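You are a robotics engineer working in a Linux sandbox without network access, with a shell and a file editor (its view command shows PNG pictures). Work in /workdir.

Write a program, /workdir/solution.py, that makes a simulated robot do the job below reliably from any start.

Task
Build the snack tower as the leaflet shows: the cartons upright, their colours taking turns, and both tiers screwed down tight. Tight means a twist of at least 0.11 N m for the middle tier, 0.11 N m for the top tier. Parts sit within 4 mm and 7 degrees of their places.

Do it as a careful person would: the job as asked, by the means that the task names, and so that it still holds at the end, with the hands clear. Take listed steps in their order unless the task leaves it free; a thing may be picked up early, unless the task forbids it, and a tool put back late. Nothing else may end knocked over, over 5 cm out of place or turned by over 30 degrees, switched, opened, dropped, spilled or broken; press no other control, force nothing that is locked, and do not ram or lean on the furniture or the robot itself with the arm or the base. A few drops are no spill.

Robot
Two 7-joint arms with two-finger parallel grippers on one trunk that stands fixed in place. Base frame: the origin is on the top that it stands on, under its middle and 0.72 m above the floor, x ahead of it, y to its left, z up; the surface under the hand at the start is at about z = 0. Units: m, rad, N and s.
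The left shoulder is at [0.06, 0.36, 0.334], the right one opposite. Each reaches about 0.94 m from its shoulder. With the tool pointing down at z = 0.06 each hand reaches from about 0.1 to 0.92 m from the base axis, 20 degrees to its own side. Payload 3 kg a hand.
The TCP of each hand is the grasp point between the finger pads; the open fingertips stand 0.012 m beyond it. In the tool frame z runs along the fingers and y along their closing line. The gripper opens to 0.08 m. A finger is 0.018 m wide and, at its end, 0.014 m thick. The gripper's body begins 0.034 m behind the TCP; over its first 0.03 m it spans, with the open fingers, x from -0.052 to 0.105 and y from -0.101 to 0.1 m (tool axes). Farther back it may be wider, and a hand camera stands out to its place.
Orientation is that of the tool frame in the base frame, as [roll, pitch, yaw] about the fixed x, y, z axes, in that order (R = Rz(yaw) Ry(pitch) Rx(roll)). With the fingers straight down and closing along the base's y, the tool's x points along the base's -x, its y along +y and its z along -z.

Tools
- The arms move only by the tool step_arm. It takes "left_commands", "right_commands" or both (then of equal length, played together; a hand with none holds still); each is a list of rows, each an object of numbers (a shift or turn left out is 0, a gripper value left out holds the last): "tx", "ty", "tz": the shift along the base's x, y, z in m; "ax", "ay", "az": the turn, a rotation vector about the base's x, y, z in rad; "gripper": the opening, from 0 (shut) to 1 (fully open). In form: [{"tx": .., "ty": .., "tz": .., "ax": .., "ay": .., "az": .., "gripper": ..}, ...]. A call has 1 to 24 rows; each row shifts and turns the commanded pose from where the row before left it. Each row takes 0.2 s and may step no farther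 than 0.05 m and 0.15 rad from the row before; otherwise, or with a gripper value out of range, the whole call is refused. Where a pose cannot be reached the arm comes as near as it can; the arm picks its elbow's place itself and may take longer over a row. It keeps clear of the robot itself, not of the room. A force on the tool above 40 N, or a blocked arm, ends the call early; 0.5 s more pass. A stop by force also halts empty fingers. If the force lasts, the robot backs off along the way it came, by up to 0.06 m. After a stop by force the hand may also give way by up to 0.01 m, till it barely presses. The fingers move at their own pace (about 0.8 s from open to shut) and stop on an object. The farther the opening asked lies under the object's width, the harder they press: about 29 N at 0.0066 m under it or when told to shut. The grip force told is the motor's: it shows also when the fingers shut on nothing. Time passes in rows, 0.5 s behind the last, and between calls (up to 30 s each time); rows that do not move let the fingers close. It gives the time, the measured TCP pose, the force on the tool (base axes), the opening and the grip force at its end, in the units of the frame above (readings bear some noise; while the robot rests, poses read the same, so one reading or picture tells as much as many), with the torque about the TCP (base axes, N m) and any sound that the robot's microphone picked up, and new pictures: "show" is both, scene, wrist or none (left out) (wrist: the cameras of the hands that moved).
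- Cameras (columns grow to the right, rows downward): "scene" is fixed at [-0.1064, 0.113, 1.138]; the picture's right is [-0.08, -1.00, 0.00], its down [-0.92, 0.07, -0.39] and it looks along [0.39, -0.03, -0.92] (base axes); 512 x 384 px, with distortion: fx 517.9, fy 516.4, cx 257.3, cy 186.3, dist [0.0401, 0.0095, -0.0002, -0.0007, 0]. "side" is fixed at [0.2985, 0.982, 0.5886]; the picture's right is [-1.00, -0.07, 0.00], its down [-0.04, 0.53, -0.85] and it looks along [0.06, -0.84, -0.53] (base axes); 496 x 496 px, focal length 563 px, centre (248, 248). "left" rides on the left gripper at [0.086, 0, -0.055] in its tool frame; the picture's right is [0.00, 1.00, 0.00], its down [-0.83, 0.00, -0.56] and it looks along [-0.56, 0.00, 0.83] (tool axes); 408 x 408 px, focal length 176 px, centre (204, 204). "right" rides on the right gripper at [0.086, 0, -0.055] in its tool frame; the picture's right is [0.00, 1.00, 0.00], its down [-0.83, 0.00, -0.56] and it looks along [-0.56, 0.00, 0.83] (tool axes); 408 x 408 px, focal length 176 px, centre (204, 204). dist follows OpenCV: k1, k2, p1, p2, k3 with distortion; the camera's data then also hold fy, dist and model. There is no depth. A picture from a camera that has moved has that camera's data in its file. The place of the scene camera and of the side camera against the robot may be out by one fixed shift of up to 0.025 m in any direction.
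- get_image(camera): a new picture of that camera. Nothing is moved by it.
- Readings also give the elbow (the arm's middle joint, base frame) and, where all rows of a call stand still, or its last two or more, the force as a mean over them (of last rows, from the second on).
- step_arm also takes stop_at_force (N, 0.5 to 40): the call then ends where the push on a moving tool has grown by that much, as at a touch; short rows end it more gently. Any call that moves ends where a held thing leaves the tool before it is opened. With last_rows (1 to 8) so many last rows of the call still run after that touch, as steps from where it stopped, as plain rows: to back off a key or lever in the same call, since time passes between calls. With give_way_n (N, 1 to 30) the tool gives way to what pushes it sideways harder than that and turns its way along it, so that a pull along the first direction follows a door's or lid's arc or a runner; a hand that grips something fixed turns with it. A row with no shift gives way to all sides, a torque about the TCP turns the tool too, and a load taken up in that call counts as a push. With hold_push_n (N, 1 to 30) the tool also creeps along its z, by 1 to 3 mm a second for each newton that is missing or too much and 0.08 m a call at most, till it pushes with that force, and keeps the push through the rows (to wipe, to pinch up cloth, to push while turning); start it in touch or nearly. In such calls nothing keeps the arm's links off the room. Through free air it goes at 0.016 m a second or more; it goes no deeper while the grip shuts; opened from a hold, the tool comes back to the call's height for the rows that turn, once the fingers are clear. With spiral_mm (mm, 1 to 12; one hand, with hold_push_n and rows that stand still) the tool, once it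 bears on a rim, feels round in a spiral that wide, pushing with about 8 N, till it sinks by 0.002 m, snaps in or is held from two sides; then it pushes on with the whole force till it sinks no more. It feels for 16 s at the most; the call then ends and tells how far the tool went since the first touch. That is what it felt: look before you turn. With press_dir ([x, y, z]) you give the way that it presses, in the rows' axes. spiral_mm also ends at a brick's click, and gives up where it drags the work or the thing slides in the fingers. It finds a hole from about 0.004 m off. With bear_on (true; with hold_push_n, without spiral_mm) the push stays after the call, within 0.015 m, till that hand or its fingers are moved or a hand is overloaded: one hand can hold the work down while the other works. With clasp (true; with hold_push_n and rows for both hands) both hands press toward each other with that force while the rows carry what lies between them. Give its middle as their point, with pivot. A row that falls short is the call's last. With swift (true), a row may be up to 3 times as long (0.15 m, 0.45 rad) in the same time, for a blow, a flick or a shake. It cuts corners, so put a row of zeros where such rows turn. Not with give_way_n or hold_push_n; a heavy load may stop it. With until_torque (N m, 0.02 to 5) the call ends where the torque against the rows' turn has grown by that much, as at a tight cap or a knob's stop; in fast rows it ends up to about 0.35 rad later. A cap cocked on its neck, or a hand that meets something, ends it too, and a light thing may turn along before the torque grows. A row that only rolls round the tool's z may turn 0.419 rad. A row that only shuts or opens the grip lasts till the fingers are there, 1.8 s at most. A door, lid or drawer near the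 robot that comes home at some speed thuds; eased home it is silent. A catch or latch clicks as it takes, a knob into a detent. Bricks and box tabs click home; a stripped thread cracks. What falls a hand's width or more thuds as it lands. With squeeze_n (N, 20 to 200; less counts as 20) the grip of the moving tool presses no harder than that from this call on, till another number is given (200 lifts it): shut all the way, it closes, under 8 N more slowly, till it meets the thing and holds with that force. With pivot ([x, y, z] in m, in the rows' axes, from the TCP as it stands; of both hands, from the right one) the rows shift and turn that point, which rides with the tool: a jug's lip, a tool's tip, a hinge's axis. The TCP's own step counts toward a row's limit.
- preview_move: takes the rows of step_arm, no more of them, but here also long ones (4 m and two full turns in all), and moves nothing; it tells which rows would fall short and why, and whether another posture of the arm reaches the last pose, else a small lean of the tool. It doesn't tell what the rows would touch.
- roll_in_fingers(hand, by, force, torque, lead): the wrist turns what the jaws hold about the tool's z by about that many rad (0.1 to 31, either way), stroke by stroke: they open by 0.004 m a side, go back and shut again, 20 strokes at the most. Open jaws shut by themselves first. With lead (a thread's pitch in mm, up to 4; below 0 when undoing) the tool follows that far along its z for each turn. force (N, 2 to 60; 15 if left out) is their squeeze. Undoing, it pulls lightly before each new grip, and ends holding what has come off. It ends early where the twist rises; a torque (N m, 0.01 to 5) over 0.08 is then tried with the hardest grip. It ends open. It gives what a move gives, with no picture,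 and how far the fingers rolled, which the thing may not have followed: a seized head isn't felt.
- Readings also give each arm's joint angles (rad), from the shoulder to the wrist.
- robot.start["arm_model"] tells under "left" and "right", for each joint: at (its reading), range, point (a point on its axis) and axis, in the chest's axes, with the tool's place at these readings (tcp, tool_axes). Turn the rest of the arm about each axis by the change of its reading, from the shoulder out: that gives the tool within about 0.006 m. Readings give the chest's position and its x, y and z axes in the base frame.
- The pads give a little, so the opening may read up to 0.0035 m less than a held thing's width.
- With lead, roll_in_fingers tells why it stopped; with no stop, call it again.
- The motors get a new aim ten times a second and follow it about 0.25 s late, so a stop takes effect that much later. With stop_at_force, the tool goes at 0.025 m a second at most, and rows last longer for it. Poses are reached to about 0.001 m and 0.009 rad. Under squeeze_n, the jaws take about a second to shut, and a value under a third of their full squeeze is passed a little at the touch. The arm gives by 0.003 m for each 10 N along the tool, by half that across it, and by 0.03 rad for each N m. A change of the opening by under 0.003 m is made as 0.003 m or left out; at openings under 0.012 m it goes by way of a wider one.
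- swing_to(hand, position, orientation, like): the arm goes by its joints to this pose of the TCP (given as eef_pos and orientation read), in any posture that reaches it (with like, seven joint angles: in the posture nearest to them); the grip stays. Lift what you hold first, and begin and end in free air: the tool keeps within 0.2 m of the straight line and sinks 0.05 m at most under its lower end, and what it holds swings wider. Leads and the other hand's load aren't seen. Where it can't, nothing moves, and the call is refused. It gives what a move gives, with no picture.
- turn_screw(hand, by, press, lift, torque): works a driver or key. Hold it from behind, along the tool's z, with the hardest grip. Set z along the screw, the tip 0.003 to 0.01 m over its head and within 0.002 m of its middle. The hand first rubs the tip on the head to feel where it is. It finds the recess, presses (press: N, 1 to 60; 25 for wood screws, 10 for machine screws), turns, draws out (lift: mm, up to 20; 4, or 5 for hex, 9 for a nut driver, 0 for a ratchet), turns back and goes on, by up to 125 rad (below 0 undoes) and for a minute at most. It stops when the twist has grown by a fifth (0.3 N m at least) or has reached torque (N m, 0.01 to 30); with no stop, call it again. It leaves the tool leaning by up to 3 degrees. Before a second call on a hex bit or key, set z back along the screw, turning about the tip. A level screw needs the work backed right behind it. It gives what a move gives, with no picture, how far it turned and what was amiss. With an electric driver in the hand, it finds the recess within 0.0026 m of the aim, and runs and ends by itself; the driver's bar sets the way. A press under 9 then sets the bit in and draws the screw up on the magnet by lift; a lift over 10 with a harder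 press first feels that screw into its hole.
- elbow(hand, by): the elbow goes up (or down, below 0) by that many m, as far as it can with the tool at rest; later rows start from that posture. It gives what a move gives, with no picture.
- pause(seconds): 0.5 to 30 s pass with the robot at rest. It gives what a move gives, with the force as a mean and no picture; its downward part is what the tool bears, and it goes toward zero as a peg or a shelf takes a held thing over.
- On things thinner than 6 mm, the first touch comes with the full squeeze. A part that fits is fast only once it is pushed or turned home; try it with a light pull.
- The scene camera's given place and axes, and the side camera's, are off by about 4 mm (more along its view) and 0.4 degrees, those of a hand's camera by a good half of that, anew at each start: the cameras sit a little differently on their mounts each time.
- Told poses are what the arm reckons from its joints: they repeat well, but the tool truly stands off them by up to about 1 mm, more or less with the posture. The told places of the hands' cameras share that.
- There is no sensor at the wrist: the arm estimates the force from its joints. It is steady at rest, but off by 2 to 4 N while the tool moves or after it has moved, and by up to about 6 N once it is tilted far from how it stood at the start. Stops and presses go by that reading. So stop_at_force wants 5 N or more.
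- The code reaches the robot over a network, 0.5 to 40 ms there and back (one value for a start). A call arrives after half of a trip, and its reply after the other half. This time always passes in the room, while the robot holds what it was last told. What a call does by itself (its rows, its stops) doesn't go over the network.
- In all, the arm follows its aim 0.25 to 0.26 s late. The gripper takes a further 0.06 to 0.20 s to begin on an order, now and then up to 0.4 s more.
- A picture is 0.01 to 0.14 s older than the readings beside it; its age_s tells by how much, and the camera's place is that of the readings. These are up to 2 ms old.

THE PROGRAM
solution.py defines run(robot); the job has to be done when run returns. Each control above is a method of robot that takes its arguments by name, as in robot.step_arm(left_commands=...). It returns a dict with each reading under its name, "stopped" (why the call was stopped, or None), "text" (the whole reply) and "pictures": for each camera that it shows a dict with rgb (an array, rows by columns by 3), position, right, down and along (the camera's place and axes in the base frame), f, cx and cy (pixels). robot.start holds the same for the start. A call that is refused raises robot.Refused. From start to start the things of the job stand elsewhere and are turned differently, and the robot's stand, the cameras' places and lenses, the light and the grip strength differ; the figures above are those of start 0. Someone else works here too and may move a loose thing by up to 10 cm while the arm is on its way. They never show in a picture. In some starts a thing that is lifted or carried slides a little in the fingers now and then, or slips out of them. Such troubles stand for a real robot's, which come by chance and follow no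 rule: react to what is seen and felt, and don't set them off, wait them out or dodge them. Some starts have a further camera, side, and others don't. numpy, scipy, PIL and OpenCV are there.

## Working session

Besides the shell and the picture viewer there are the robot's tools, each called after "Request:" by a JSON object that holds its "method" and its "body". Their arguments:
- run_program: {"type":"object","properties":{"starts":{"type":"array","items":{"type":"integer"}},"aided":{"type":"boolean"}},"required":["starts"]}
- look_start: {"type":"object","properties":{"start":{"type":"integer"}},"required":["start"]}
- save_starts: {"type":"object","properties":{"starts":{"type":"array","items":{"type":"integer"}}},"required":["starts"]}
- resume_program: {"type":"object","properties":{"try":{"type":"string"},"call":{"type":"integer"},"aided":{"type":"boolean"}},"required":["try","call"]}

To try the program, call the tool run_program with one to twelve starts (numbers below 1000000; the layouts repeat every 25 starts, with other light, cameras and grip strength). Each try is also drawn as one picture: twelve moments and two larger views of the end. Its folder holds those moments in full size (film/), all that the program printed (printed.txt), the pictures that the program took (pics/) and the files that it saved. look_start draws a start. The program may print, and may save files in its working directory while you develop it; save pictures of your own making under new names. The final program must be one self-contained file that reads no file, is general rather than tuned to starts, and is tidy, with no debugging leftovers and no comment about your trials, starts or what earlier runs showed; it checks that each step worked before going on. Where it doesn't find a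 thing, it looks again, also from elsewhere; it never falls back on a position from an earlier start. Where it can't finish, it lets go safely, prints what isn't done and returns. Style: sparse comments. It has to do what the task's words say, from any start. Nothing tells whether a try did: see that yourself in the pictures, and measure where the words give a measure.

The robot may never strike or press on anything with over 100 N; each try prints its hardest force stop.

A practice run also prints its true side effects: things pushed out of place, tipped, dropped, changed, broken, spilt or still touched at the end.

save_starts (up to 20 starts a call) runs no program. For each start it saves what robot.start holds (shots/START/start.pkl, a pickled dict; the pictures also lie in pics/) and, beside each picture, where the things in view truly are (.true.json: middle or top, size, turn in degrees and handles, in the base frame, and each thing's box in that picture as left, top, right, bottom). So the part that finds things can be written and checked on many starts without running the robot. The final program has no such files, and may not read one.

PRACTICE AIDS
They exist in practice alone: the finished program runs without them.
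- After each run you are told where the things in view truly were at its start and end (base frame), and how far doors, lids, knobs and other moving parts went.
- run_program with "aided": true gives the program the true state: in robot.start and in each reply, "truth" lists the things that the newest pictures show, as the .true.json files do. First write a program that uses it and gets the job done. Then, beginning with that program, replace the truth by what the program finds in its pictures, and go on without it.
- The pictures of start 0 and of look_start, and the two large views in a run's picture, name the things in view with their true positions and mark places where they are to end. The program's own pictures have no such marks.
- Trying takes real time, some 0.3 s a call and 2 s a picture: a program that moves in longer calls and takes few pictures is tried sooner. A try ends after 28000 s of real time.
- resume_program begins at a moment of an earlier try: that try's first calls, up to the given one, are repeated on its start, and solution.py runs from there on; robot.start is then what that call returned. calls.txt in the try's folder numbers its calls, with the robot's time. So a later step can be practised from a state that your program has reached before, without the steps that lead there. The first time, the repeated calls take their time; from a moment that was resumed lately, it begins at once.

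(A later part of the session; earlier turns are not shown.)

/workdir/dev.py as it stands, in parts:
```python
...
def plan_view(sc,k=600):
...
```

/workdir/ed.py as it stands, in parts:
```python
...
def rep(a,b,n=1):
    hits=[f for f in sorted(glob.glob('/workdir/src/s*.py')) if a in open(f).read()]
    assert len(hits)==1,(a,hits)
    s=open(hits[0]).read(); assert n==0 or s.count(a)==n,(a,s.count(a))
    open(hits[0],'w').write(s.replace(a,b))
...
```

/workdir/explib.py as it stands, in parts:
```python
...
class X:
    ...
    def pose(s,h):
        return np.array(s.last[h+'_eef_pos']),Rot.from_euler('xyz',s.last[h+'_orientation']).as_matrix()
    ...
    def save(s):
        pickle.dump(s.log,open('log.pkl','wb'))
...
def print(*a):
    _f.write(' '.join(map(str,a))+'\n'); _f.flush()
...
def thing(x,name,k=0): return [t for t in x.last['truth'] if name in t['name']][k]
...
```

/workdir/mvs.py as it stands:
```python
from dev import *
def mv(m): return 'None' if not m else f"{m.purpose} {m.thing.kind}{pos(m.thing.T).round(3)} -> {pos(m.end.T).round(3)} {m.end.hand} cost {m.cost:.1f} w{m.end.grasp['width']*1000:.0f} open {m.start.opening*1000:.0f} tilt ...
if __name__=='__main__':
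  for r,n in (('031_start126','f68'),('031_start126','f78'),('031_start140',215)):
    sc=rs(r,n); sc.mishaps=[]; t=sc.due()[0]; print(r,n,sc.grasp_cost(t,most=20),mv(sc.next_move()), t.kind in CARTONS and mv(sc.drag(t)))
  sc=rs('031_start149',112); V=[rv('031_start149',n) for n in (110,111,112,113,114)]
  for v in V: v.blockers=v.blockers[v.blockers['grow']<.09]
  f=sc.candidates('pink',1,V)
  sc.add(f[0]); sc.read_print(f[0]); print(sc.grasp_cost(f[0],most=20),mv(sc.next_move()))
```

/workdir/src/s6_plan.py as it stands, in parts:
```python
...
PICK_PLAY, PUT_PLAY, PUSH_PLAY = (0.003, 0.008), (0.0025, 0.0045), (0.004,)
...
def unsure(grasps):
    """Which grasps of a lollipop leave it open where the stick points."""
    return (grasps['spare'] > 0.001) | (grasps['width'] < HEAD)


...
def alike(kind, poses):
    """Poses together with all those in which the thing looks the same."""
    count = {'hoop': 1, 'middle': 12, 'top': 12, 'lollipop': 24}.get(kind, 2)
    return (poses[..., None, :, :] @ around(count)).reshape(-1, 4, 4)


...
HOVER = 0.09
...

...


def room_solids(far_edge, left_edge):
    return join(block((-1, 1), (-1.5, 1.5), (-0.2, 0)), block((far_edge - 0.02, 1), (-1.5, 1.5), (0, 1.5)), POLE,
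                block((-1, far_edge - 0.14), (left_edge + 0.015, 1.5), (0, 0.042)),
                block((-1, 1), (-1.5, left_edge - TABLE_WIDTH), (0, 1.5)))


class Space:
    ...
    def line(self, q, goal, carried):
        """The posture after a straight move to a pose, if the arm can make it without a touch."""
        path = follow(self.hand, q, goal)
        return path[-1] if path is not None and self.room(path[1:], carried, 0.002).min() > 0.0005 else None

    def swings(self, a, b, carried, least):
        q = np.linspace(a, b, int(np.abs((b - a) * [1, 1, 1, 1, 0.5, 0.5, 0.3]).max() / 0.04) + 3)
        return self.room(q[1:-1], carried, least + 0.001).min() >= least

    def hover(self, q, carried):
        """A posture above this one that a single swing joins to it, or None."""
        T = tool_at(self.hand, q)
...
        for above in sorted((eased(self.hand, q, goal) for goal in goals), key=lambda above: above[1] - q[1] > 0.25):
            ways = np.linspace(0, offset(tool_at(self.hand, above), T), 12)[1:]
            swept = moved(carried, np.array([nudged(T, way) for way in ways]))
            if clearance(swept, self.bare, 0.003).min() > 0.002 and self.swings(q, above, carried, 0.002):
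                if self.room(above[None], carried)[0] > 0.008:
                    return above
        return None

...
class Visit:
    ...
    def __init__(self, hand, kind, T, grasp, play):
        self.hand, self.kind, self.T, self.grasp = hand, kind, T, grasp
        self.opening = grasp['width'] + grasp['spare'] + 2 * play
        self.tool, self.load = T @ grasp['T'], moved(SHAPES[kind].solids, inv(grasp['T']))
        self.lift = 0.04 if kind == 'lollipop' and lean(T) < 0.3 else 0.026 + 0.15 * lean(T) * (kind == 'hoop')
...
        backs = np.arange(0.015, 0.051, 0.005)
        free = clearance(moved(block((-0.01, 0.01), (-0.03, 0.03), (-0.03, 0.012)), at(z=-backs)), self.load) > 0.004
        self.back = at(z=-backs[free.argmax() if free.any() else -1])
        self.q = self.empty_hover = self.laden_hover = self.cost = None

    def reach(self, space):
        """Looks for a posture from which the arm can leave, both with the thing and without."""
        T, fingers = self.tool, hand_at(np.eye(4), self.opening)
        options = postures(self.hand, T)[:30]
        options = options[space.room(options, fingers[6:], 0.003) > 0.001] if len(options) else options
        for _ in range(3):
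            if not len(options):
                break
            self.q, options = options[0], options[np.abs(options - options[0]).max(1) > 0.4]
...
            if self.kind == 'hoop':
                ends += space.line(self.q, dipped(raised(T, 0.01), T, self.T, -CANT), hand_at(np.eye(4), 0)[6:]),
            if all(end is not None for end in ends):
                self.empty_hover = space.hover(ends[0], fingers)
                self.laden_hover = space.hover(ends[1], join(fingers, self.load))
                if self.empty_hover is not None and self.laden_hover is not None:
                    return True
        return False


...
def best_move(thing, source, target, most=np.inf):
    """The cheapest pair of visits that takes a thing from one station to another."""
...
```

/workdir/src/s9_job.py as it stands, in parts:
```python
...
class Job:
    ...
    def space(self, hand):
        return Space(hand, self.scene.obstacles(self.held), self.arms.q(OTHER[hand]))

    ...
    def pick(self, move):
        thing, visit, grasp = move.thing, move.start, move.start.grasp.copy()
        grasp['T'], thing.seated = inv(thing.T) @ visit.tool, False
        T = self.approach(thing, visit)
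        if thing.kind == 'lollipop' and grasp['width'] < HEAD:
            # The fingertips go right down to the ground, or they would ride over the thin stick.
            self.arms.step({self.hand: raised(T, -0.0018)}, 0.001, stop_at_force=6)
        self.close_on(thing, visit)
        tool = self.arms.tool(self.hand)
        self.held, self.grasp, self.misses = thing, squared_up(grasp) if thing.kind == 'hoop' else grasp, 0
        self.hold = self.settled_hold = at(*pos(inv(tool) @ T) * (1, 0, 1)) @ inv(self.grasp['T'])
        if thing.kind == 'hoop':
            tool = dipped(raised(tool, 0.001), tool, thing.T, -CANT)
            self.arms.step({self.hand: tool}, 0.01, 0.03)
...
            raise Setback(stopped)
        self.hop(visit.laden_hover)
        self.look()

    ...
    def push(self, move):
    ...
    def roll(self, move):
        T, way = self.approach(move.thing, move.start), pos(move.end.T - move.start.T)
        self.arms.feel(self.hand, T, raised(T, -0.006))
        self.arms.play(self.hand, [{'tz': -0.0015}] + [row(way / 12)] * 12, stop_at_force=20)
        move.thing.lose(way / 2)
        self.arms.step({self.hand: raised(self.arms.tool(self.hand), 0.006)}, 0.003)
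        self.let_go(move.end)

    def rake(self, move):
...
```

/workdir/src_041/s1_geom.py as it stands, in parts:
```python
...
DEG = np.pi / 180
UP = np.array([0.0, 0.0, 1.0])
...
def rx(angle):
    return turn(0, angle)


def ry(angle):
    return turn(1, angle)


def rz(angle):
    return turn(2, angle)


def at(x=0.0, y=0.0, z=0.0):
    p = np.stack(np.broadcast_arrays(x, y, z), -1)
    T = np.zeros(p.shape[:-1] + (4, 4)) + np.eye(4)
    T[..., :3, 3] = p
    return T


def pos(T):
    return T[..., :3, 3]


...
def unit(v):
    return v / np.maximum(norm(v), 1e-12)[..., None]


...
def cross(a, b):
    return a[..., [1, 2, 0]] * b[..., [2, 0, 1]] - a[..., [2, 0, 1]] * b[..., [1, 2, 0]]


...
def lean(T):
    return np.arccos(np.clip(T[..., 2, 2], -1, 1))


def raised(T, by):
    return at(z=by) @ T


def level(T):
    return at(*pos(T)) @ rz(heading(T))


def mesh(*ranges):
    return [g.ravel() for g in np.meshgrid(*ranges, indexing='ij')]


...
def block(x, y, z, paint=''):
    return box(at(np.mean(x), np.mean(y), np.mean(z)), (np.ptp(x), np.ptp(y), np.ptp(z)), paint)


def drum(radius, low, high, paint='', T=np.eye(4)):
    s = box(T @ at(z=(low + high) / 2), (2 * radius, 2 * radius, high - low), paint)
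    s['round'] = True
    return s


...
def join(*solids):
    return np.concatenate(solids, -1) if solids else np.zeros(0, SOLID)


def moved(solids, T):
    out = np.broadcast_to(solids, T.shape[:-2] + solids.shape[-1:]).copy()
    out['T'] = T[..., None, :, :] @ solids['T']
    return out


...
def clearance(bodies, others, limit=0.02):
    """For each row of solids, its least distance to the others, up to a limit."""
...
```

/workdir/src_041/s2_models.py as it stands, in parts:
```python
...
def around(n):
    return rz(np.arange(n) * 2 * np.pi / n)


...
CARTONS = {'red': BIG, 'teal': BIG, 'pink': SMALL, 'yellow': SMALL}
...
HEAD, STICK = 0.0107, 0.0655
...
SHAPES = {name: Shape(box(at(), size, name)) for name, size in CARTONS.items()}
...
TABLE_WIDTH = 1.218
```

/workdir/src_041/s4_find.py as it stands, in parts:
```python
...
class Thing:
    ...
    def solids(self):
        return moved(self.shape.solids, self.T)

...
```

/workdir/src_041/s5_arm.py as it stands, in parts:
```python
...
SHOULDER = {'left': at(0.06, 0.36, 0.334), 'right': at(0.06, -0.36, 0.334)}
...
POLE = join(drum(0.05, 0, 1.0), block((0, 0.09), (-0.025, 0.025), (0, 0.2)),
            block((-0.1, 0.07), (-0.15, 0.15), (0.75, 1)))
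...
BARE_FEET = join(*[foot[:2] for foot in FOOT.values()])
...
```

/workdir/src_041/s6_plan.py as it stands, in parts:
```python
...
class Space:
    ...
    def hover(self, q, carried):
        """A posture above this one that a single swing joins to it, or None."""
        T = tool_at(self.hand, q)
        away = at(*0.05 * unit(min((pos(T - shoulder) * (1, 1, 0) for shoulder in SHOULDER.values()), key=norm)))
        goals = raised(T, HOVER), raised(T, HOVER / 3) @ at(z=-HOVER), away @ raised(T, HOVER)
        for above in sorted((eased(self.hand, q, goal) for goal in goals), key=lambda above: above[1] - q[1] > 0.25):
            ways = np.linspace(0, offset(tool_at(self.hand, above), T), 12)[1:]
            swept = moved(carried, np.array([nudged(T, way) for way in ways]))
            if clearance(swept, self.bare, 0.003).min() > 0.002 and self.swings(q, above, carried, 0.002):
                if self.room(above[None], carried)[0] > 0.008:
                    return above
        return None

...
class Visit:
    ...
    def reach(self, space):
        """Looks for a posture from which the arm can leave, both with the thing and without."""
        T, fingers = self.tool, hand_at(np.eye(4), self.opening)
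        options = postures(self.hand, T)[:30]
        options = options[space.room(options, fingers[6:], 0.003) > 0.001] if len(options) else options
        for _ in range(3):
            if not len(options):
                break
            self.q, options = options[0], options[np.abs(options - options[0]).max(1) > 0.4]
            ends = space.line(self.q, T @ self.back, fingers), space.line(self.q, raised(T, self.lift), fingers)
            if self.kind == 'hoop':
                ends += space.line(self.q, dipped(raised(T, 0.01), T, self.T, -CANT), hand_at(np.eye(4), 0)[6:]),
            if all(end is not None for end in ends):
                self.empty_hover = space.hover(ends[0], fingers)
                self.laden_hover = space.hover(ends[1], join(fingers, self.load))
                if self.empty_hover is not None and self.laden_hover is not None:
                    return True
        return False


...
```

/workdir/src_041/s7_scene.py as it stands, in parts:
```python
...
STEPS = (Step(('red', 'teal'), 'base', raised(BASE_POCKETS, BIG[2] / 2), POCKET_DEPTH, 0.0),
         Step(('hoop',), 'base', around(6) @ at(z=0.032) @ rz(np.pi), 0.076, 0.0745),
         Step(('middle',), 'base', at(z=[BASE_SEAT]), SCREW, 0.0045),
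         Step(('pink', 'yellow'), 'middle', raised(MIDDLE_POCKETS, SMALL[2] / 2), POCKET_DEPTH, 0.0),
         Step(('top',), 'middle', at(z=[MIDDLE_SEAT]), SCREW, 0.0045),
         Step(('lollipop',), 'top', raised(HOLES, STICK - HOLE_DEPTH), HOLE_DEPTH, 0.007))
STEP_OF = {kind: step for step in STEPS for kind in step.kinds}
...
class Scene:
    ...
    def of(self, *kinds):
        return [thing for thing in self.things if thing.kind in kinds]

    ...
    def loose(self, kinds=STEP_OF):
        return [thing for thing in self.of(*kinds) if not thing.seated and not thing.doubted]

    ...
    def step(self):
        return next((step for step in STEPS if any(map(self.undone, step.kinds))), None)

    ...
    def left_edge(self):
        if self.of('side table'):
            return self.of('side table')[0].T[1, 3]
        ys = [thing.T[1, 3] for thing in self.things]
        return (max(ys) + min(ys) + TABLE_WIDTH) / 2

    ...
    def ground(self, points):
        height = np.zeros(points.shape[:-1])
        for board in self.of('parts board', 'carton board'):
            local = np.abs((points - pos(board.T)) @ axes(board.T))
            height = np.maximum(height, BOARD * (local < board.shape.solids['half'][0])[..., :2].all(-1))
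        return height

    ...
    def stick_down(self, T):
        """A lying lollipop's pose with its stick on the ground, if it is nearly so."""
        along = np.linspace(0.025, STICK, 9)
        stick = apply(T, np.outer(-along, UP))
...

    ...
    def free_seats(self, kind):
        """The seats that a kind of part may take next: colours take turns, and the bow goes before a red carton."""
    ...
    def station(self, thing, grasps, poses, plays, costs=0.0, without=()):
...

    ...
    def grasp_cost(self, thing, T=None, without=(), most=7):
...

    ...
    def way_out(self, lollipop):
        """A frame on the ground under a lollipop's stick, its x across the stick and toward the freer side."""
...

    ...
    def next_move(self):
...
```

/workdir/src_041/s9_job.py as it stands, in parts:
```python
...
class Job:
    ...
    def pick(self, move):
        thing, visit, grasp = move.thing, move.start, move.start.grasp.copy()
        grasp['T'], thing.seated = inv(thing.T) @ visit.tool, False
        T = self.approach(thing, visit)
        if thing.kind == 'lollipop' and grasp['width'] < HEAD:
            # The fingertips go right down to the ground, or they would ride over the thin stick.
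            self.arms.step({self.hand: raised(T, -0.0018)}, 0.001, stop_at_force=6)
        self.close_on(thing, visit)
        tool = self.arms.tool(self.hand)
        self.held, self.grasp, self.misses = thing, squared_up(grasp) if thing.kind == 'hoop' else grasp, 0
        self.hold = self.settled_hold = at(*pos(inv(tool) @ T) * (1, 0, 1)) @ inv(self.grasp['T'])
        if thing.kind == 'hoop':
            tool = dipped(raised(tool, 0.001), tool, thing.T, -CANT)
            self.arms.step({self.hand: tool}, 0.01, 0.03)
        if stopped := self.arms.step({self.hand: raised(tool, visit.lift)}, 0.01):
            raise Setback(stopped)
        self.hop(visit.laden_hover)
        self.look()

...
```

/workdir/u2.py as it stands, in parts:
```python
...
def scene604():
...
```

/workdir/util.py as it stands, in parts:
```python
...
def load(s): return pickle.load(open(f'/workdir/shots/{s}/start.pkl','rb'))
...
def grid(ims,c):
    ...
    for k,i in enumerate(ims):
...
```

```bash
cd /workdir && export OMP_NUM_THREADS=1 && diff -r src src_041 && echo unchanged; grep -n "def gaps" -A28 src/s1_geom.py; cat > e50.py <<'EOF'
from ed import *
rep('''def room_solids(far_edge, left_edge):''','''def outward(T):
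    """The level direction from the nearer arm's foot to a pose."""
    return unit(min((pos(T - shoulder) * (1, 1, 0) for shoulder in SHOULDER.values()), key=norm))


def room_solids(far_edge, left_edge):''')
rep('''        away = at(*0.05 * unit(min((pos(T - shoulder) * (1, 1, 0) for shoulder in SHOULDER.values()), key=norm)))
        goals = raised(T, HOVER), raised(T, HOVER / 3) @ at(z=-HOVER), away @ raised(T, HOVER)
''','''        goals = raised(T, HOVER), raised(T, HOVER / 3) @ at(z=-HOVER), at(*0.05 * outward(T)) @ raised(T, HOVER)
''')
rep('''        backs = np.arange(0.015, 0.051, 0.005)
''','''        # What lies against an arm's foot is drawn away from it as it is lifted.
        at_foot = clearance(moved(SHAPES[kind].solids, T[None]), BARE_FEET, 0.005)[0] < 0.004
        self.up = at(*self.lift * UP + 0.018 * at_foot * outward(T))
        backs = np.arange(0.015, 0.051, 0.005)
''')
rep('''space.line(self.q, raised(T, self.lift), fingers)''','''space.line(self.q, self.up @ T, fingers)''')
rep('''self.arms.step({self.hand: raised(tool, visit.lift)}, 0.01):''','''self.arms.step({self.hand: visit.up @ tool}, 0.01):''')
EOF
python e50.py; cat > u3.py <<'EOF'
from u2 import *
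from mvs import mv
sc,teal=scene604()
t0=time.time(); print(sc.grasp_cost(teal),mv(sc.next_move()),time.time()-t0)
EOF
python u3.py
```

```text
unchanged
186:def gaps(a, b):
187-    """Lower bounds on the distances of pairs of solids, by separating axes."""
188-    p = pos(a['T'])
189-    for _ in range(2):
190-        q = nearest_in(b, p)
191-        p = nearest_in(a, q)
192-    u, v = axes(a['T']).swapaxes(1, 2), axes(b['T']).swapaxes(1, 2)
193-    crossed = cross(u[:, :, None], v[:, None]).reshape(-1, 9, 3)
194-    n = unit(np.concatenate([u, v, crossed, (p - q)[:, None], (p - nearest_in(b, p))[:, None]], 1) + 1e-9 * UP)
195-    return (np.abs(dot(n, (pos(a['T']) - pos(b['T']))[:, None])) - extent(a, n) - extent(b, n)).max(1)
196-
197-
198-def clearance(bodies, others, limit=0.02):
199-    """For each row of solids, its least distance to the others, up to a limit."""
200-    out = np.full(len(bodies), float(limit))
201-    flat = bodies.ravel()
202-    if len(flat) == 0 or len(others) == 0:
203-        return out
204-    centres, radii = pos(flat['T']), norm(flat['half']) + flat['grow']
205-    spans, middles = extent(others, np.eye(3)[None]) + limit, pos(others['T'])
206-    low, high = (centres - radii[:, None]).min(0), (centres + radii[:, None]).max(0)
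207-    own = extent(flat, np.eye(3)[None])
208-    pairs = [(np.flatnonzero((np.abs(centres - middles[k]) < own + spans[k]).all(1)), k)
209-             for k in np.flatnonzero(((middles + spans > low) & (middles - spans < high)).all(1))]
210-    if not any(len(i) for i, _ in pairs):
211-        return out
212-    i, k = np.concatenate([i for i, _ in pairs]), np.concatenate([np.full(len(i), k) for i, k in pairs])
213-    row = i // bodies.shape[1]
214-    apart = norm(centres[i] - nearest_in(others[k], centres[i])) - others['grow'][k]
1.2851514640920692 aside teal[0.167 0.331 0.011] -> [0.3   0.486 0.019] left cost 7.9 w48 open 64 tilt 21 z 0.0185 q [ 0.5  0.5 -0.5  2.7 -2.5 -0.4 -0.7] 0.5784740447998047
```

```bash
cd /workdir && export OMP_NUM_THREADS=1 && cat > mc.py <<'EOF'
from dev import *
from mvs import mv
TRUEFEET=join(*[moved(join(block((-0.154, 0.03), (-0.09, 0.09), (0, 0.03)), drum(0.064, 0, 0.39)), T @ at(z=-0.334)) for T in SHOULDER.values()])
def world(w):
    sc=Scene(); sc.far_edge=.735; sc.things=[Thing(k,T) for k,T in pickle.load(open(f'/workdir/worlds/{w}.pkl','rb'))]; return sc
def seat_all(sc,target):
    for step in STEPS:
        for t in sc.of(*step.kinds):
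            if t is not target: t.T=sc.free_seats(t.kind)[0]; t.seated=t.tight=True
        if target.kind in step.kinds: break
def case(seed,kinds):
    rng=np.random.default_rng(seed); w=rng.integers(25); sc=world(w); L=sc.loose(kinds); t=L[rng.integers(len(L))]
    for _ in range(30):
        M=at(*pos(t.T)+rz(rng.uniform(0,2*np.pi))[:3,0]*rng.uniform(.05,.1))@rz(rng.normal(0,.15))@at(*-pos(t.T))
        T=M@t.T; g=sc.ground(pos(T)+.02*around(4)[:,:3,0])
        if np.ptp(g) and t.kind in CARTONS: continue
        if t.kind in CARTONS and np.abs(T[2,:3]).max()<.99: return None
        T=raised(T,sc.ground(pos(T))-sc.ground(pos(t.T)))
        if clearance(moved(t.shape.solids,raised(T,.003))[None],join(sc.solids(t),TRUEFEET,POLE[:1]))[0]>.0005 and sc.left_edge()-TABLE_WIDTH+.03<T[1,3]<sc.left_edge()-.02: break
    else: return None
    t.T=sc.stick_down(T) if t.kind=='lollipop' else T; seat_all(sc,t); return w,sc,t
def solve(sc,t,verbose=False):
    log=[]
    for _ in range(9):
        m=sc.next_move(); log.append(m and m.purpose+('' if m.thing is t else '*'))
        if verbose: print(mv(m))
        if not m: return False,log
        if m.purpose=='seat': return True,log
        if m.purpose in('aside','push'):
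            if m.purpose=='push': sc.dead_ends.append(m.start.T)
            m.thing.T=m.end.T; m.thing.times_set_aside+=m.purpose=='aside'
        elif m.purpose=='roll' and t.kind in CARTONS: t.T=m.end.T
        else: return None,log
    return False,log
if __name__=='__main__':
    a,secs=int(sys.argv[1]),float(sys.argv[2]); kinds=sys.argv[3].split(',') if len(sys.argv)>3 else list(STEP_OF); t0=time.time(); n=0
    for seed in range(a,a+100000):
        if time.time()-t0>secs: break
        c=case(seed,kinds)
        if not c: continue
        w,sc,t=c; n+=1; p=pos(t.T).round(3); l=round(lean(t.T)/DEG)
        if np.isfinite(sc.grasp_cost(t,most=3)) and (t.kind in CARTONS or t.kind=='lollipop') and seed%8: continue
        ok,log=solve(sc,t)
        if not ok or len(log)>3: print(seed,w,t.kind,p,l,ok,log,flush=True)
    print('cases',n)
EOF
(python mc.py 0 330 red,teal,pink,yellow > mc_a.txt &
python mc.py 0 330 hoop,middle,top,lollipop > mc_b.txt; wait); cat mc_a.txt; cat mc_b.txt
```

```text
15 23 pink [0.162 0.416 0.008] 89 None ['turn']
28 16 yellow [0.578 0.286 0.009] 90 False [None]
41 16 yellow [0.136 0.314 0.008] 90 False [None]
57 1 pink [0.148 0.38  0.027] 1 False [None]
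60 4 red [0.576 0.515 0.011] 89 None ['turn']
133 13 yellow [0.484 0.161 0.009] 90 None ['turn']
168 9 teal [0.136 0.233 0.011] 90 None ['aside*', 'turn']
186 0 red [0.609 0.511 0.024] 90 None ['turn']
266 9 teal [0.137 0.262 0.011] 90 True ['aside*', 'aside*', 'push', 'push', 'roll', 'aside', 'seat']
314 11 teal [0.098 0.244 0.011] 90 None ['aside*', 'roll', 'turn']
324 11 red [0.482 0.057 0.012] 90 None ['push', 'push', 'aside*', 'push', 'push', 'turn']
382 0 teal [0.084 0.518 0.025] 90 None ['turn']
394 6 pink [0.438 0.008 0.009] 91 None ['turn']
453 18 teal [0.138 0.214 0.014] 94 None ['turn']
469 0 red [0.597 0.436 0.024] 90 False [None]
483 4 teal [0.157 0.486 0.011] 90 None ['aside*', 'turn']
484 24 teal [0.11  0.175 0.012] 89 None ['turn']
529 4 teal [0.119 0.49  0.011] 90 None ['aside*', 'turn']
547 7 teal [0.21  0.358 0.024] 90 True ['aside*', 'aside*', 'aside', 'seat']
577 10 pink [0.569 0.176 0.009] 90 False [None]
578 20 red [0.145 0.217 0.011] 90 None ['turn']
619 8 teal [0.144 0.327 0.044] 0 False ['aside*', None]
647 0 red [0.617 0.473 0.024] 90 None ['turn']
653 4 red [0.619 0.539 0.011] 89 None ['turn']
659 24 teal [0.186 0.245 0.012] 89 None ['turn']
660 10 red [0.586 0.232 0.024] 90 None ['turn']
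661 0 teal [0.092 0.507 0.025] 90 None ['turn']
668 15 red [0.368 0.523 0.019] 89 True ['aside*', 'aside', 'aside', 'seat']
708 10 red [0.63  0.279 0.024] 90 False ['push', 'aside*', 'push', None]
715 9 teal [0.143 0.248 0.011] 90 None ['aside*', 'turn']
719 12 pink [0.166 0.349 0.026] 0 None ['turn']
731 15 red [0.581 0.331 0.011] 90 False [None]
747 1 pink [0.156 0.321 0.027] 1 None ['turn']
759 18 teal [0.152 0.255 0.014] 94 None ['turn']
808 21 red [0.094 0.52  0.023] 90 None ['turn']
823 0 red [0.623 0.488 0.024] 90 None ['turn']
845 8 pink [0.153 0.42  0.028] 0 None ['turn']
858 3 teal [0.193 0.456 0.01 ] 89 None ['turn']
912 13 yellow [0.466 0.158 0.009] 90 None ['turn']
957 15 red [0.58  0.348 0.011] 90 False [None]
996 18 teal [0.157 0.224 0.014] 94 None ['turn']
1024 13 red [0.194 0.381 0.011] 90 True ['aside*', 'aside*', 'aside', 'aside', 'seat']
1036 9 teal [0.181 0.342 0.011] 90 None ['aside*', 'aside*', 'turn']
1041 22 yellow [0.16  0.324 0.028] 1 None ['turn']
1092 24 teal [0.142 0.209 0.012] 89 None ['turn']
1155 9 red [0.232 0.032 0.024] 90 None ['turn']
1197 0 red [0.598 0.454 0.024] 90 False ['push', 'push', None]
cases 1086
0 21 lollipop [ 0.16  -0.373  0.011] 82 None ['rake*']
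14 3 lollipop [ 0.325 -0.361  0.018] 83 None ['roll']
23 0 lollipop [ 0.15  -0.357  0.011] 82 None ['rake*']
39 24 lollipop [ 0.161 -0.444  0.01 ] 82 None ['rake*']
41 16 lollipop [ 0.176 -0.369  0.01 ] 74 None ['rake*']
44 16 hoop [ 0.467 -0.552 -0.   ] 6 False [None]
50 19 lollipop [ 0.259 -0.384  0.019] 82 None ['roll']
52 24 lollipop [ 0.148 -0.464  0.01 ] 82 False [None]
53 18 hoop [ 0.4   -0.648  0.008] 4 False [None]
64 12 lollipop [ 0.243 -0.257  0.018] 82 None ['roll']
74 4 lollipop [ 0.192 -0.341  0.012] 81 None ['rake*']
84 16 lollipop [ 0.191 -0.352  0.009] 73 None ['roll']
89 21 lollipop [ 0.177 -0.511  0.011] 82 None ['rake*']
92 11 lollipop [ 0.169 -0.339  0.013] 80 None ['rake*']
93 23 lollipop [ 0.164 -0.336  0.01 ] 74 None ['rake*']
95 11 lollipop [ 0.171 -0.332  0.013] 80 None ['rake*']
105 6 lollipop [ 0.168 -0.353  0.01 ] 97 None ['rake*']
121 6 lollipop [ 0.147 -0.332  0.01 ] 97 None ['rake*']
131 11 lollipop [ 0.172 -0.417  0.013] 80 None ['rake*']
135 11 lollipop [ 0.179 -0.392  0.013] 80 None ['roll']
148 2 lollipop [ 0.273 -0.516  0.02 ] 80 None ['roll']
181 17 lollipop [ 0.226 -0.412  0.02 ] 74 None ['roll']
192 20 lollipop [ 0.174 -0.32   0.011] 82 None ['rake*']
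194 23 lollipop [ 0.139 -0.295  0.01 ] 74 None ['rake*']
224 20 lollipop [ 0.159 -0.293  0.011] 82 None ['rake*']
225 21 lollipop [ 0.113 -0.504  0.011] 82 None ['rake*']
226 22 lollipop [ 0.206 -0.42   0.011] 82 None ['rake*']
231 5 lollipop [ 0.17  -0.352  0.011] 82 None ['rake*']
242 18 hoop [ 0.462 -0.634  0.008] 4 False [None]
cases 240
```

```bash
cd /workdir && export OMP_NUM_THREADS=1 && cat > u4.py <<'EOF'
from mc import *
K=['hoop','middle','top','lollipop']; ims=[]
for s in (44,53,242):
    w,sc,t=case(s,K); ims.append(plan_view(sc,450)); print(s,w,sc.left_edge()-TABLE_WIDTH,sc.grasp_cost(t,most=20),end=' ')
    t.T=level(t.T); t.T[2,3]=.008; print(sc.grasp_cost(t,most=20),solve(sc,t))
for s in (41,57,619,28,469,731):
    w,sc,t=case(s,list(CARTONS)); ims.append(plan_view(sc,450))
save('a',grid(ims,3))
EOF
python u4.py
```

```text
44 16 -0.6116568877732567 inf inf (False, [None])
53 18 -0.7092048697714912 inf inf (False, [None])
242 18 -0.7092048697714912 inf inf (False, [None])
```

View /workdir/v/a.png

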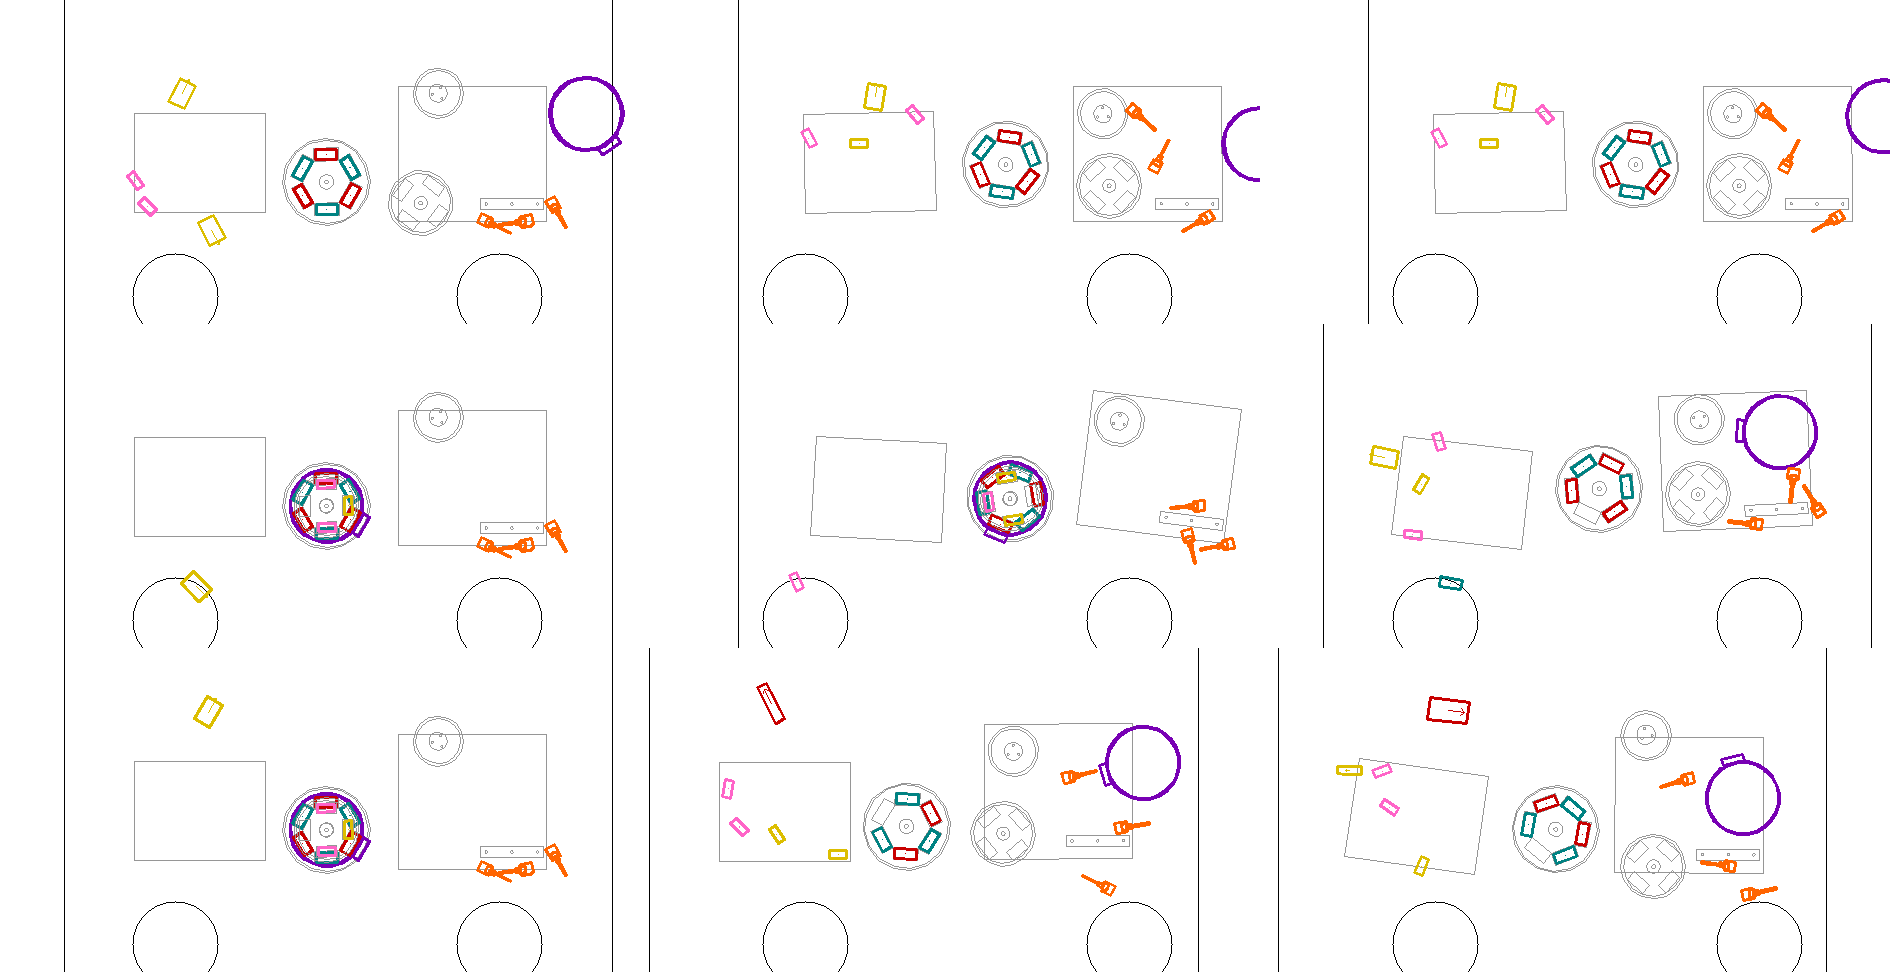

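```bash
cd /workdir && export OMP_NUM_THREADS=1 && cp src_041/s6_plan.py src_041/s9_job.py src/ && cat > e51.py <<'EOF'
from ed import *
rep('''    def swings(self, a, b, carried, least):''','''    def way_up(self, T, load, height):
        """A lift, which draws the load away from a wall or an arm's foot that it lies against."""
        lifts = at(*(height * UP + 0.018 * np.vstack([0 * UP, around(12)[:, :3, 0]])).T)
        room = clearance(moved(load, lifts @ T), self.bare[self.bare['half'][:, 2] > 0.15], 0.025)
        return lifts[0 if room[0] > 0.004 else room.argmax()]

    def swings(self, a, b, carried, least):''')
rep('''        self.q = self.empty_hover = self.laden_hover = self.cost = None''','''        self.q = self.up = self.empty_hover = self.laden_hover = self.cost = None''')
rep('''            ends = space.line(self.q, T @ self.back, fingers), space.line(self.q, raised(T, self.lift), fingers)''',
'''            self.up = space.way_up(T, self.load, self.lift)
            ends = space.line(self.q, T @ self.back, fingers), space.line(self.q, self.up @ T, fingers)''')
rep('''self.arms.step({self.hand: raised(tool, visit.lift)}, 0.01):''','''self.arms.step({self.hand: visit.up @ tool}, 0.01):''')
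EOF
python e51.py; python u3.py
python - <<'EOF'
s=open('/workdir/mc.py').read()
s=s.replace("        else: return None,log","""        elif m.purpose=='turn':
            T=m.start.tool; n=max([a*t.T[:3,i] for i in range(3) for a in(1,-1)],key=lambda n:n@T[:3,1])
            t.T=at(*pos(T))@rz(np.arcsin(cross(n,T[:3,1])[2]))@at(*-pos(T))@t.T; sc.mishaps.append((m.start.hand,T))
        else: return None,log""")
s=s.replace("TRUEFEET,POLE[:1]))","TRUEFEET,POLE[:1],moved(room_solids(.735,sc.left_edge())[-1:],at(y=-.004))))")
open('/workdir/mc.py','w').write(s)
EOF
cat > u5.py <<'EOF'
from mc import *
for s in map(int,sys.argv[1:]):
    w,sc,t=case(s,list(CARTONS)); p=pos(t.T).round(3); t0=time.time(); print(s,w,t.kind,p,solve(sc,t),round(time.time()-t0),flush=True)
EOF
(timeout 400 python u5.py 41 15 133 168 314 324 382 394 453 483 484 529 578 > a.txt &
timeout 400 python u5.py 659 661 715 719 747 759 808 845 858 912 996 1036 1041 1092 1155 > b.txt; wait); cat a.txt b.txt
```

```text
1.2851514640920692 aside teal[0.167 0.331 0.011] -> [0.3   0.486 0.019] left cost 7.9 w48 open 64 tilt 21 z 0.0185 q [ 0.5  0.5 -0.5  2.7 -2.5 -0.4 -0.7] 0.47109484672546387
41 16 yellow [0.136 0.314 0.008] (False, [None]) 3
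15 23 pink [0.162 0.416 0.008] (True, ['turn', 'turn', 'roll', 'aside', 'seat']) 8
133 13 yellow [0.484 0.161 0.009] (True, ['turn', 'aside', 'seat']) 3
168 9 teal [0.136 0.233 0.011] (True, ['aside*', 'turn', 'aside', 'seat']) 3
314 11 teal [0.098 0.244 0.011] (True, ['aside*', 'roll', 'turn', 'aside', 'seat']) 14
324 11 red [0.482 0.057 0.012] (True, ['push', 'push', 'aside*', 'push', 'push', 'turn', 'aside', 'aside', 'seat']) 13
382 0 teal [0.084 0.518 0.025] (True, ['turn', 'aside', 'aside', 'seat']) 2
394 6 pink [0.438 0.008 0.009] (True, ['turn', 'aside', 'seat']) 3
453 18 teal [0.138 0.214 0.014] (True, ['turn', 'aside', 'seat']) 2
483 4 teal [0.157 0.486 0.011] (True, ['aside*', 'turn', 'aside', 'seat']) 5
484 24 teal [0.11  0.175 0.012] (True, ['turn', 'aside', 'seat']) 2
529 4 teal [0.119 0.49  0.011] (True, ['aside*', 'turn', 'aside', 'seat']) 5
578 20 red [0.145 0.217 0.011] (True, ['turn', 'aside*', 'aside', 'seat']) 4
659 24 teal [0.186 0.245 0.012] (True, ['turn', 'aside', 'seat']) 1
661 0 teal [0.092 0.507 0.025] (True, ['turn', 'aside', 'aside', 'seat']) 2
715 9 teal [0.143 0.248 0.011] (True, ['aside*', 'turn', 'aside', 'seat']) 3
719 12 pink [0.166 0.349 0.026] (True, ['turn', 'aside', 'seat']) 2
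747 1 pink [0.156 0.321 0.027] (True, ['turn', 'seat']) 1
759 18 teal [0.152 0.255 0.014] (True, ['turn', 'aside', 'seat']) 1
808 21 red [0.094 0.52  0.023] (True, ['turn', 'aside', 'seat']) 1
845 8 pink [0.153 0.42  0.028] (True, ['turn', 'aside', 'seat']) 2
858 3 teal [0.193 0.456 0.01 ] (True, ['turn', 'seat']) 0
912 13 yellow [0.466 0.158 0.009] (True, ['turn', 'aside', 'seat']) 3
996 18 teal [0.157 0.224 0.014] (True, ['turn', 'seat']) 1
1036 9 teal [0.181 0.342 0.011] (True, ['aside*', 'aside*', 'turn', 'aside', 'seat']) 9
1041 22 yellow [0.16  0.324 0.028] (True, ['turn', 'seat']) 2
1092 24 teal [0.142 0.209 0.012] (True, ['turn', 'aside', 'seat']) 1
1155 9 red [0.232 0.032 0.024] (True, ['turn', 'aside', 'seat']) 1
```

```bash
cd /workdir && export OMP_NUM_THREADS=1 && (python mc.py 300 240 hoop,middle,top > mc_a.txt &
python mc.py 300 240 lollipop > mc_b.txt; wait); cat mc_a.txt; grep -v "None \['r" mc_b.txt; grep -c "rake" mc_b.txt; grep -c roll mc_b.txt
```

```text
cases 1425
413 6 lollipop [ 0.122 -0.415  0.01 ] 97 False [None]
429 2 lollipop [ 0.083 -0.505  0.006] 87 False [None]
477 15 lollipop [ 0.134 -0.403  0.011] 82 False [None]
cases 174
18
4
```

```bash
cd /workdir && export OMP_NUM_THREADS=1 && cat > u6.py <<'EOF'
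from mc import *
ims=[]
for s,K in ((52,['hoop','middle','top','lollipop']),(413,['lollipop']),(429,['lollipop']),(477,['lollipop'])):
    w,sc,t=case(s,K); k=2000; im=plan_view(sc,k); P=lambda p:tuple(np.array([(.75-p[1])*k,(.72-p[0])*k]).astype(int))
    cv2.circle(im,P(pos(SHOULDER['right'])),int(.064*k),(0,0,255)); W=sc.way_out(t); cv2.arrowedLine(im,P(pos(W)),P(pos(W@at(.04))),(0,150,0))
    ims.append(im[int(.40*k):,int(.98*k):int(1.36*k)]); print(s,sc.left_edge()-TABLE_WIDTH,sc.grasp_cost(t,most=20),sc.roll(t) is None,sc.rake(t) is None,sc.push(t) is None)
save('a',grid(ims,2))
EOF
python u6.py
```

```text
52 -0.6126903170959735 inf True True True
413 -0.7085193699330357 6.314631713745575 True True True
429 -0.7082362160167162 inf True True True
477 -0.5083229823532346 inf True True True
```

View /workdir/v/a.png

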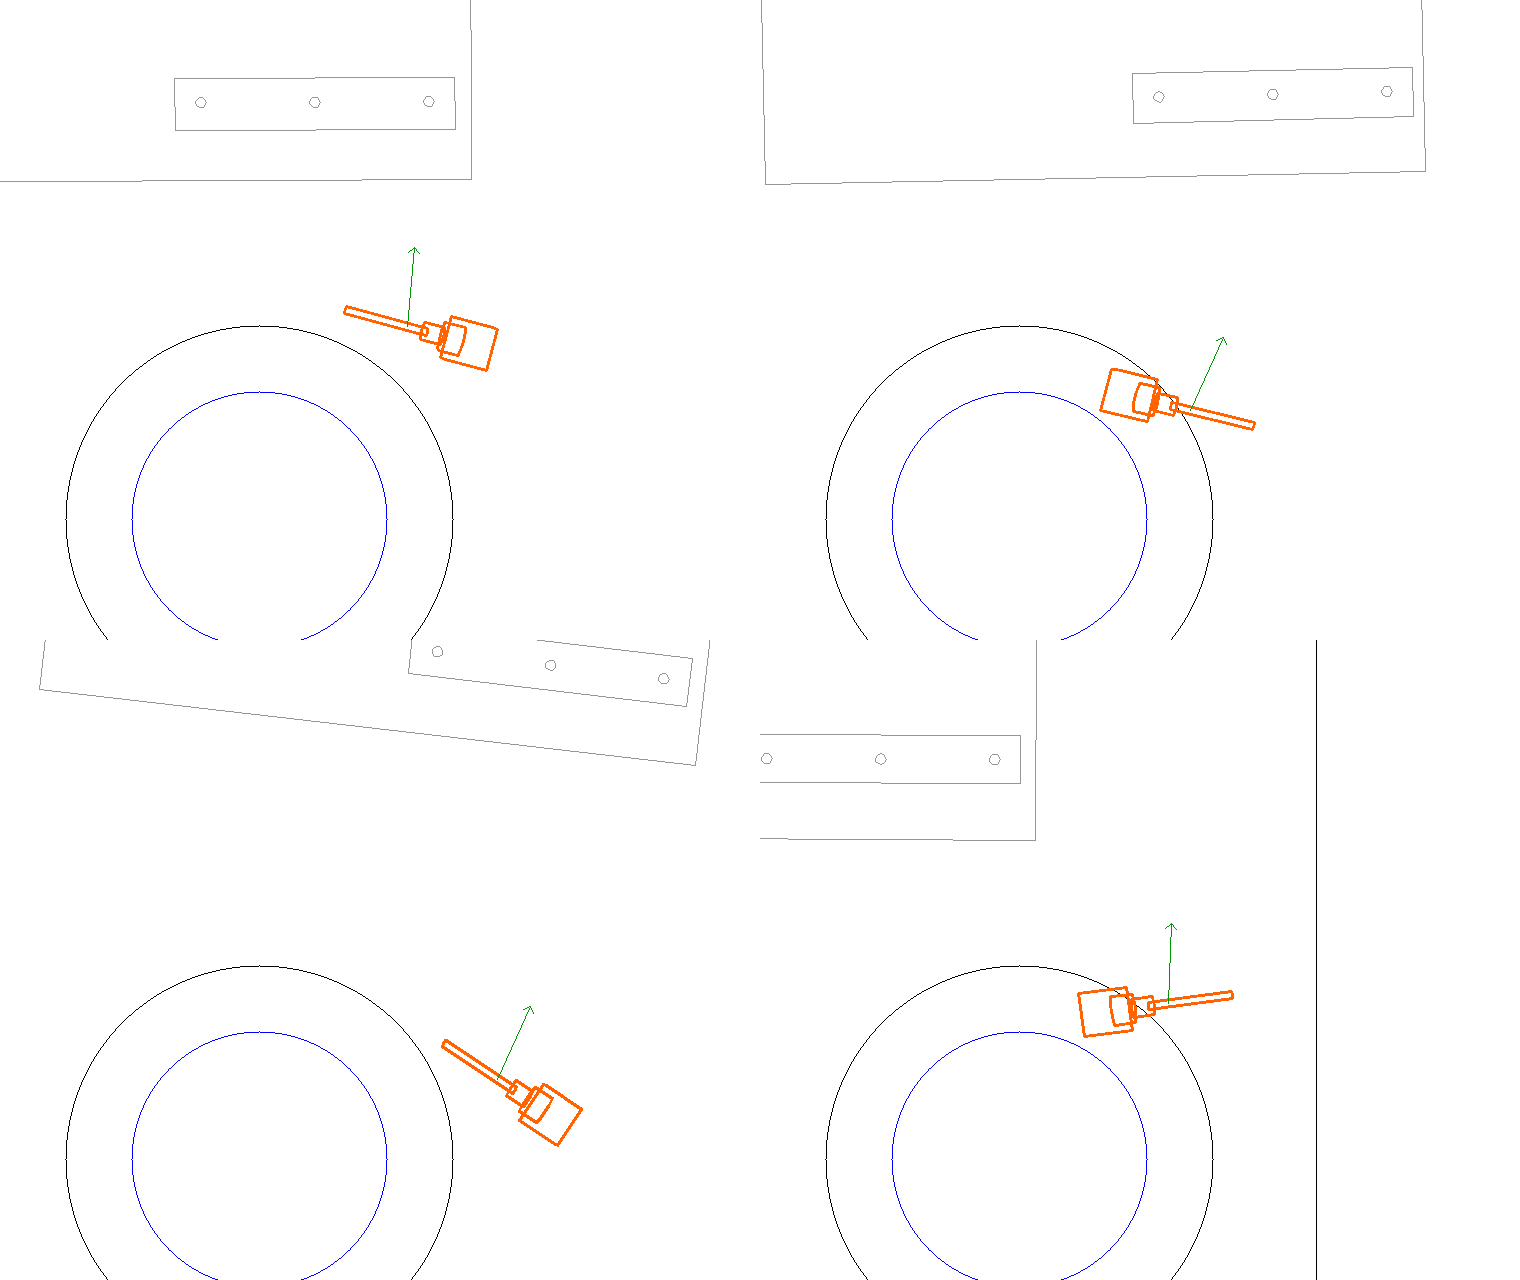

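```bash
cd /workdir && export OMP_NUM_THREADS=1 && diff -r src src_041 | head -30; cat > u7.py <<'EOF'
from mc import *
def rake(self, lollipop, O, B):
    over, beside = mesh(np.array(O) * DEG, np.array(B) * DEG)
    poses = alike('lollipop', self.way_out(lollipop) @ at(-0.008 - 0.01 * over, 0, 0.002) @ ry(over) @ rx(beside) @ at(z=STICK))
    out=[]
    for other in [other for other in self.of('lollipop') if other is not lollipop]:
        source = self.source(other)
        bl = clearance(moved(other.shape.solids, raised(poses, 0.002)), self.solids(other)) < 0.001
        costs = np.where(bl[:, None] | unsure(source.grasps), np.inf, lean(poses)[:, None] + 2 * other.seated)
        st=self.station(other, source.grasps, poses, PUT_PLAY, costs); t0=time.time()
        m=best_move(other, source, st); out.append((m and (round(m.cost,1),round(lean(m.end.T)/DEG),m.end.hand),int(np.isfinite(st.cost).sum()),len(st.visits),len(source.visits),round(time.time()-t0,1)))
    return out
for s,K in ((52,['hoop','middle','top','lollipop']),(413,['lollipop']),(429,['lollipop']),(477,['lollipop'])):
    w,sc,t=case(s,K)
    print(s,rake(sc,t,[0,15,30,45],[-30,-15,0,15,30]))
    print('  ',rake(sc,t,[0,15,30,45,60],[-50,-30,-15,0,15,30,50]),flush=True)
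EOF
python u7.py
```

```text
diff -r src/s6_plan.py src_041/s6_plan.py
176,181d175
<     def way_up(self, T, load, height):
<         """A lift, which draws the load away from a wall or an arm's foot that it lies against."""
<         lifts = at(*(height * UP + 0.018 * np.vstack([0 * UP, around(12)[:, :3, 0]])).T)
<         room = clearance(moved(load, lifts @ T), self.bare[self.bare['half'][:, 2] > 0.15], 0.025)
<         return lifts[0 if room[0] > 0.004 else room.argmax()]
< 
245c239
<         self.q = self.up = self.empty_hover = self.laden_hover = self.cost = None
---
>         self.q = self.empty_hover = self.laden_hover = self.cost = None
256,257c250
<             self.up = space.way_up(T, self.load, self.lift)
<             ends = space.line(self.q, T @ self.back, fingers), space.line(self.q, self.up @ T, fingers)
---
>             ends = space.line(self.q, T @ self.back, fingers), space.line(self.q, raised(T, self.lift), fingers)
diff -r src/s9_job.py src_041/s9_job.py
274c274
<         if stopped := self.arms.step({self.hand: visit.up @ tool}, 0.01):
---
>         if stopped := self.arms.step({self.hand: raised(tool, visit.lift)}, 0.01):
52 [(None, 892825, 927, 87, 7.7), (None, 892755, 927, 98, 7.5)]
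   [(None, 1346629, 922, 90, 7.4), (None, 1347102, 923, 90, 7.4)]
413 [(None, 489921, 958, 90, 2.6), (None, 489557, 956, 94, 2.7)]
   [(None, 593702, 953, 93, 2.8), (None, 593951, 953, 93, 2.9)]
429 [(None, 792268, 979, 75, 2.2), (None, 792527, 980, 73, 2.1)]
   [(None, 1361980, 979, 75, 2.3), (None, 1362254, 980, 74, 2.1)]
477 [(None, 601697, 35, 646, 16.6), (None, 582078, 31, 647, 18.9)]
   [(None, 876987, 25, 566, 19.5), (None, 866744, 22, 582, 19.8)]
```

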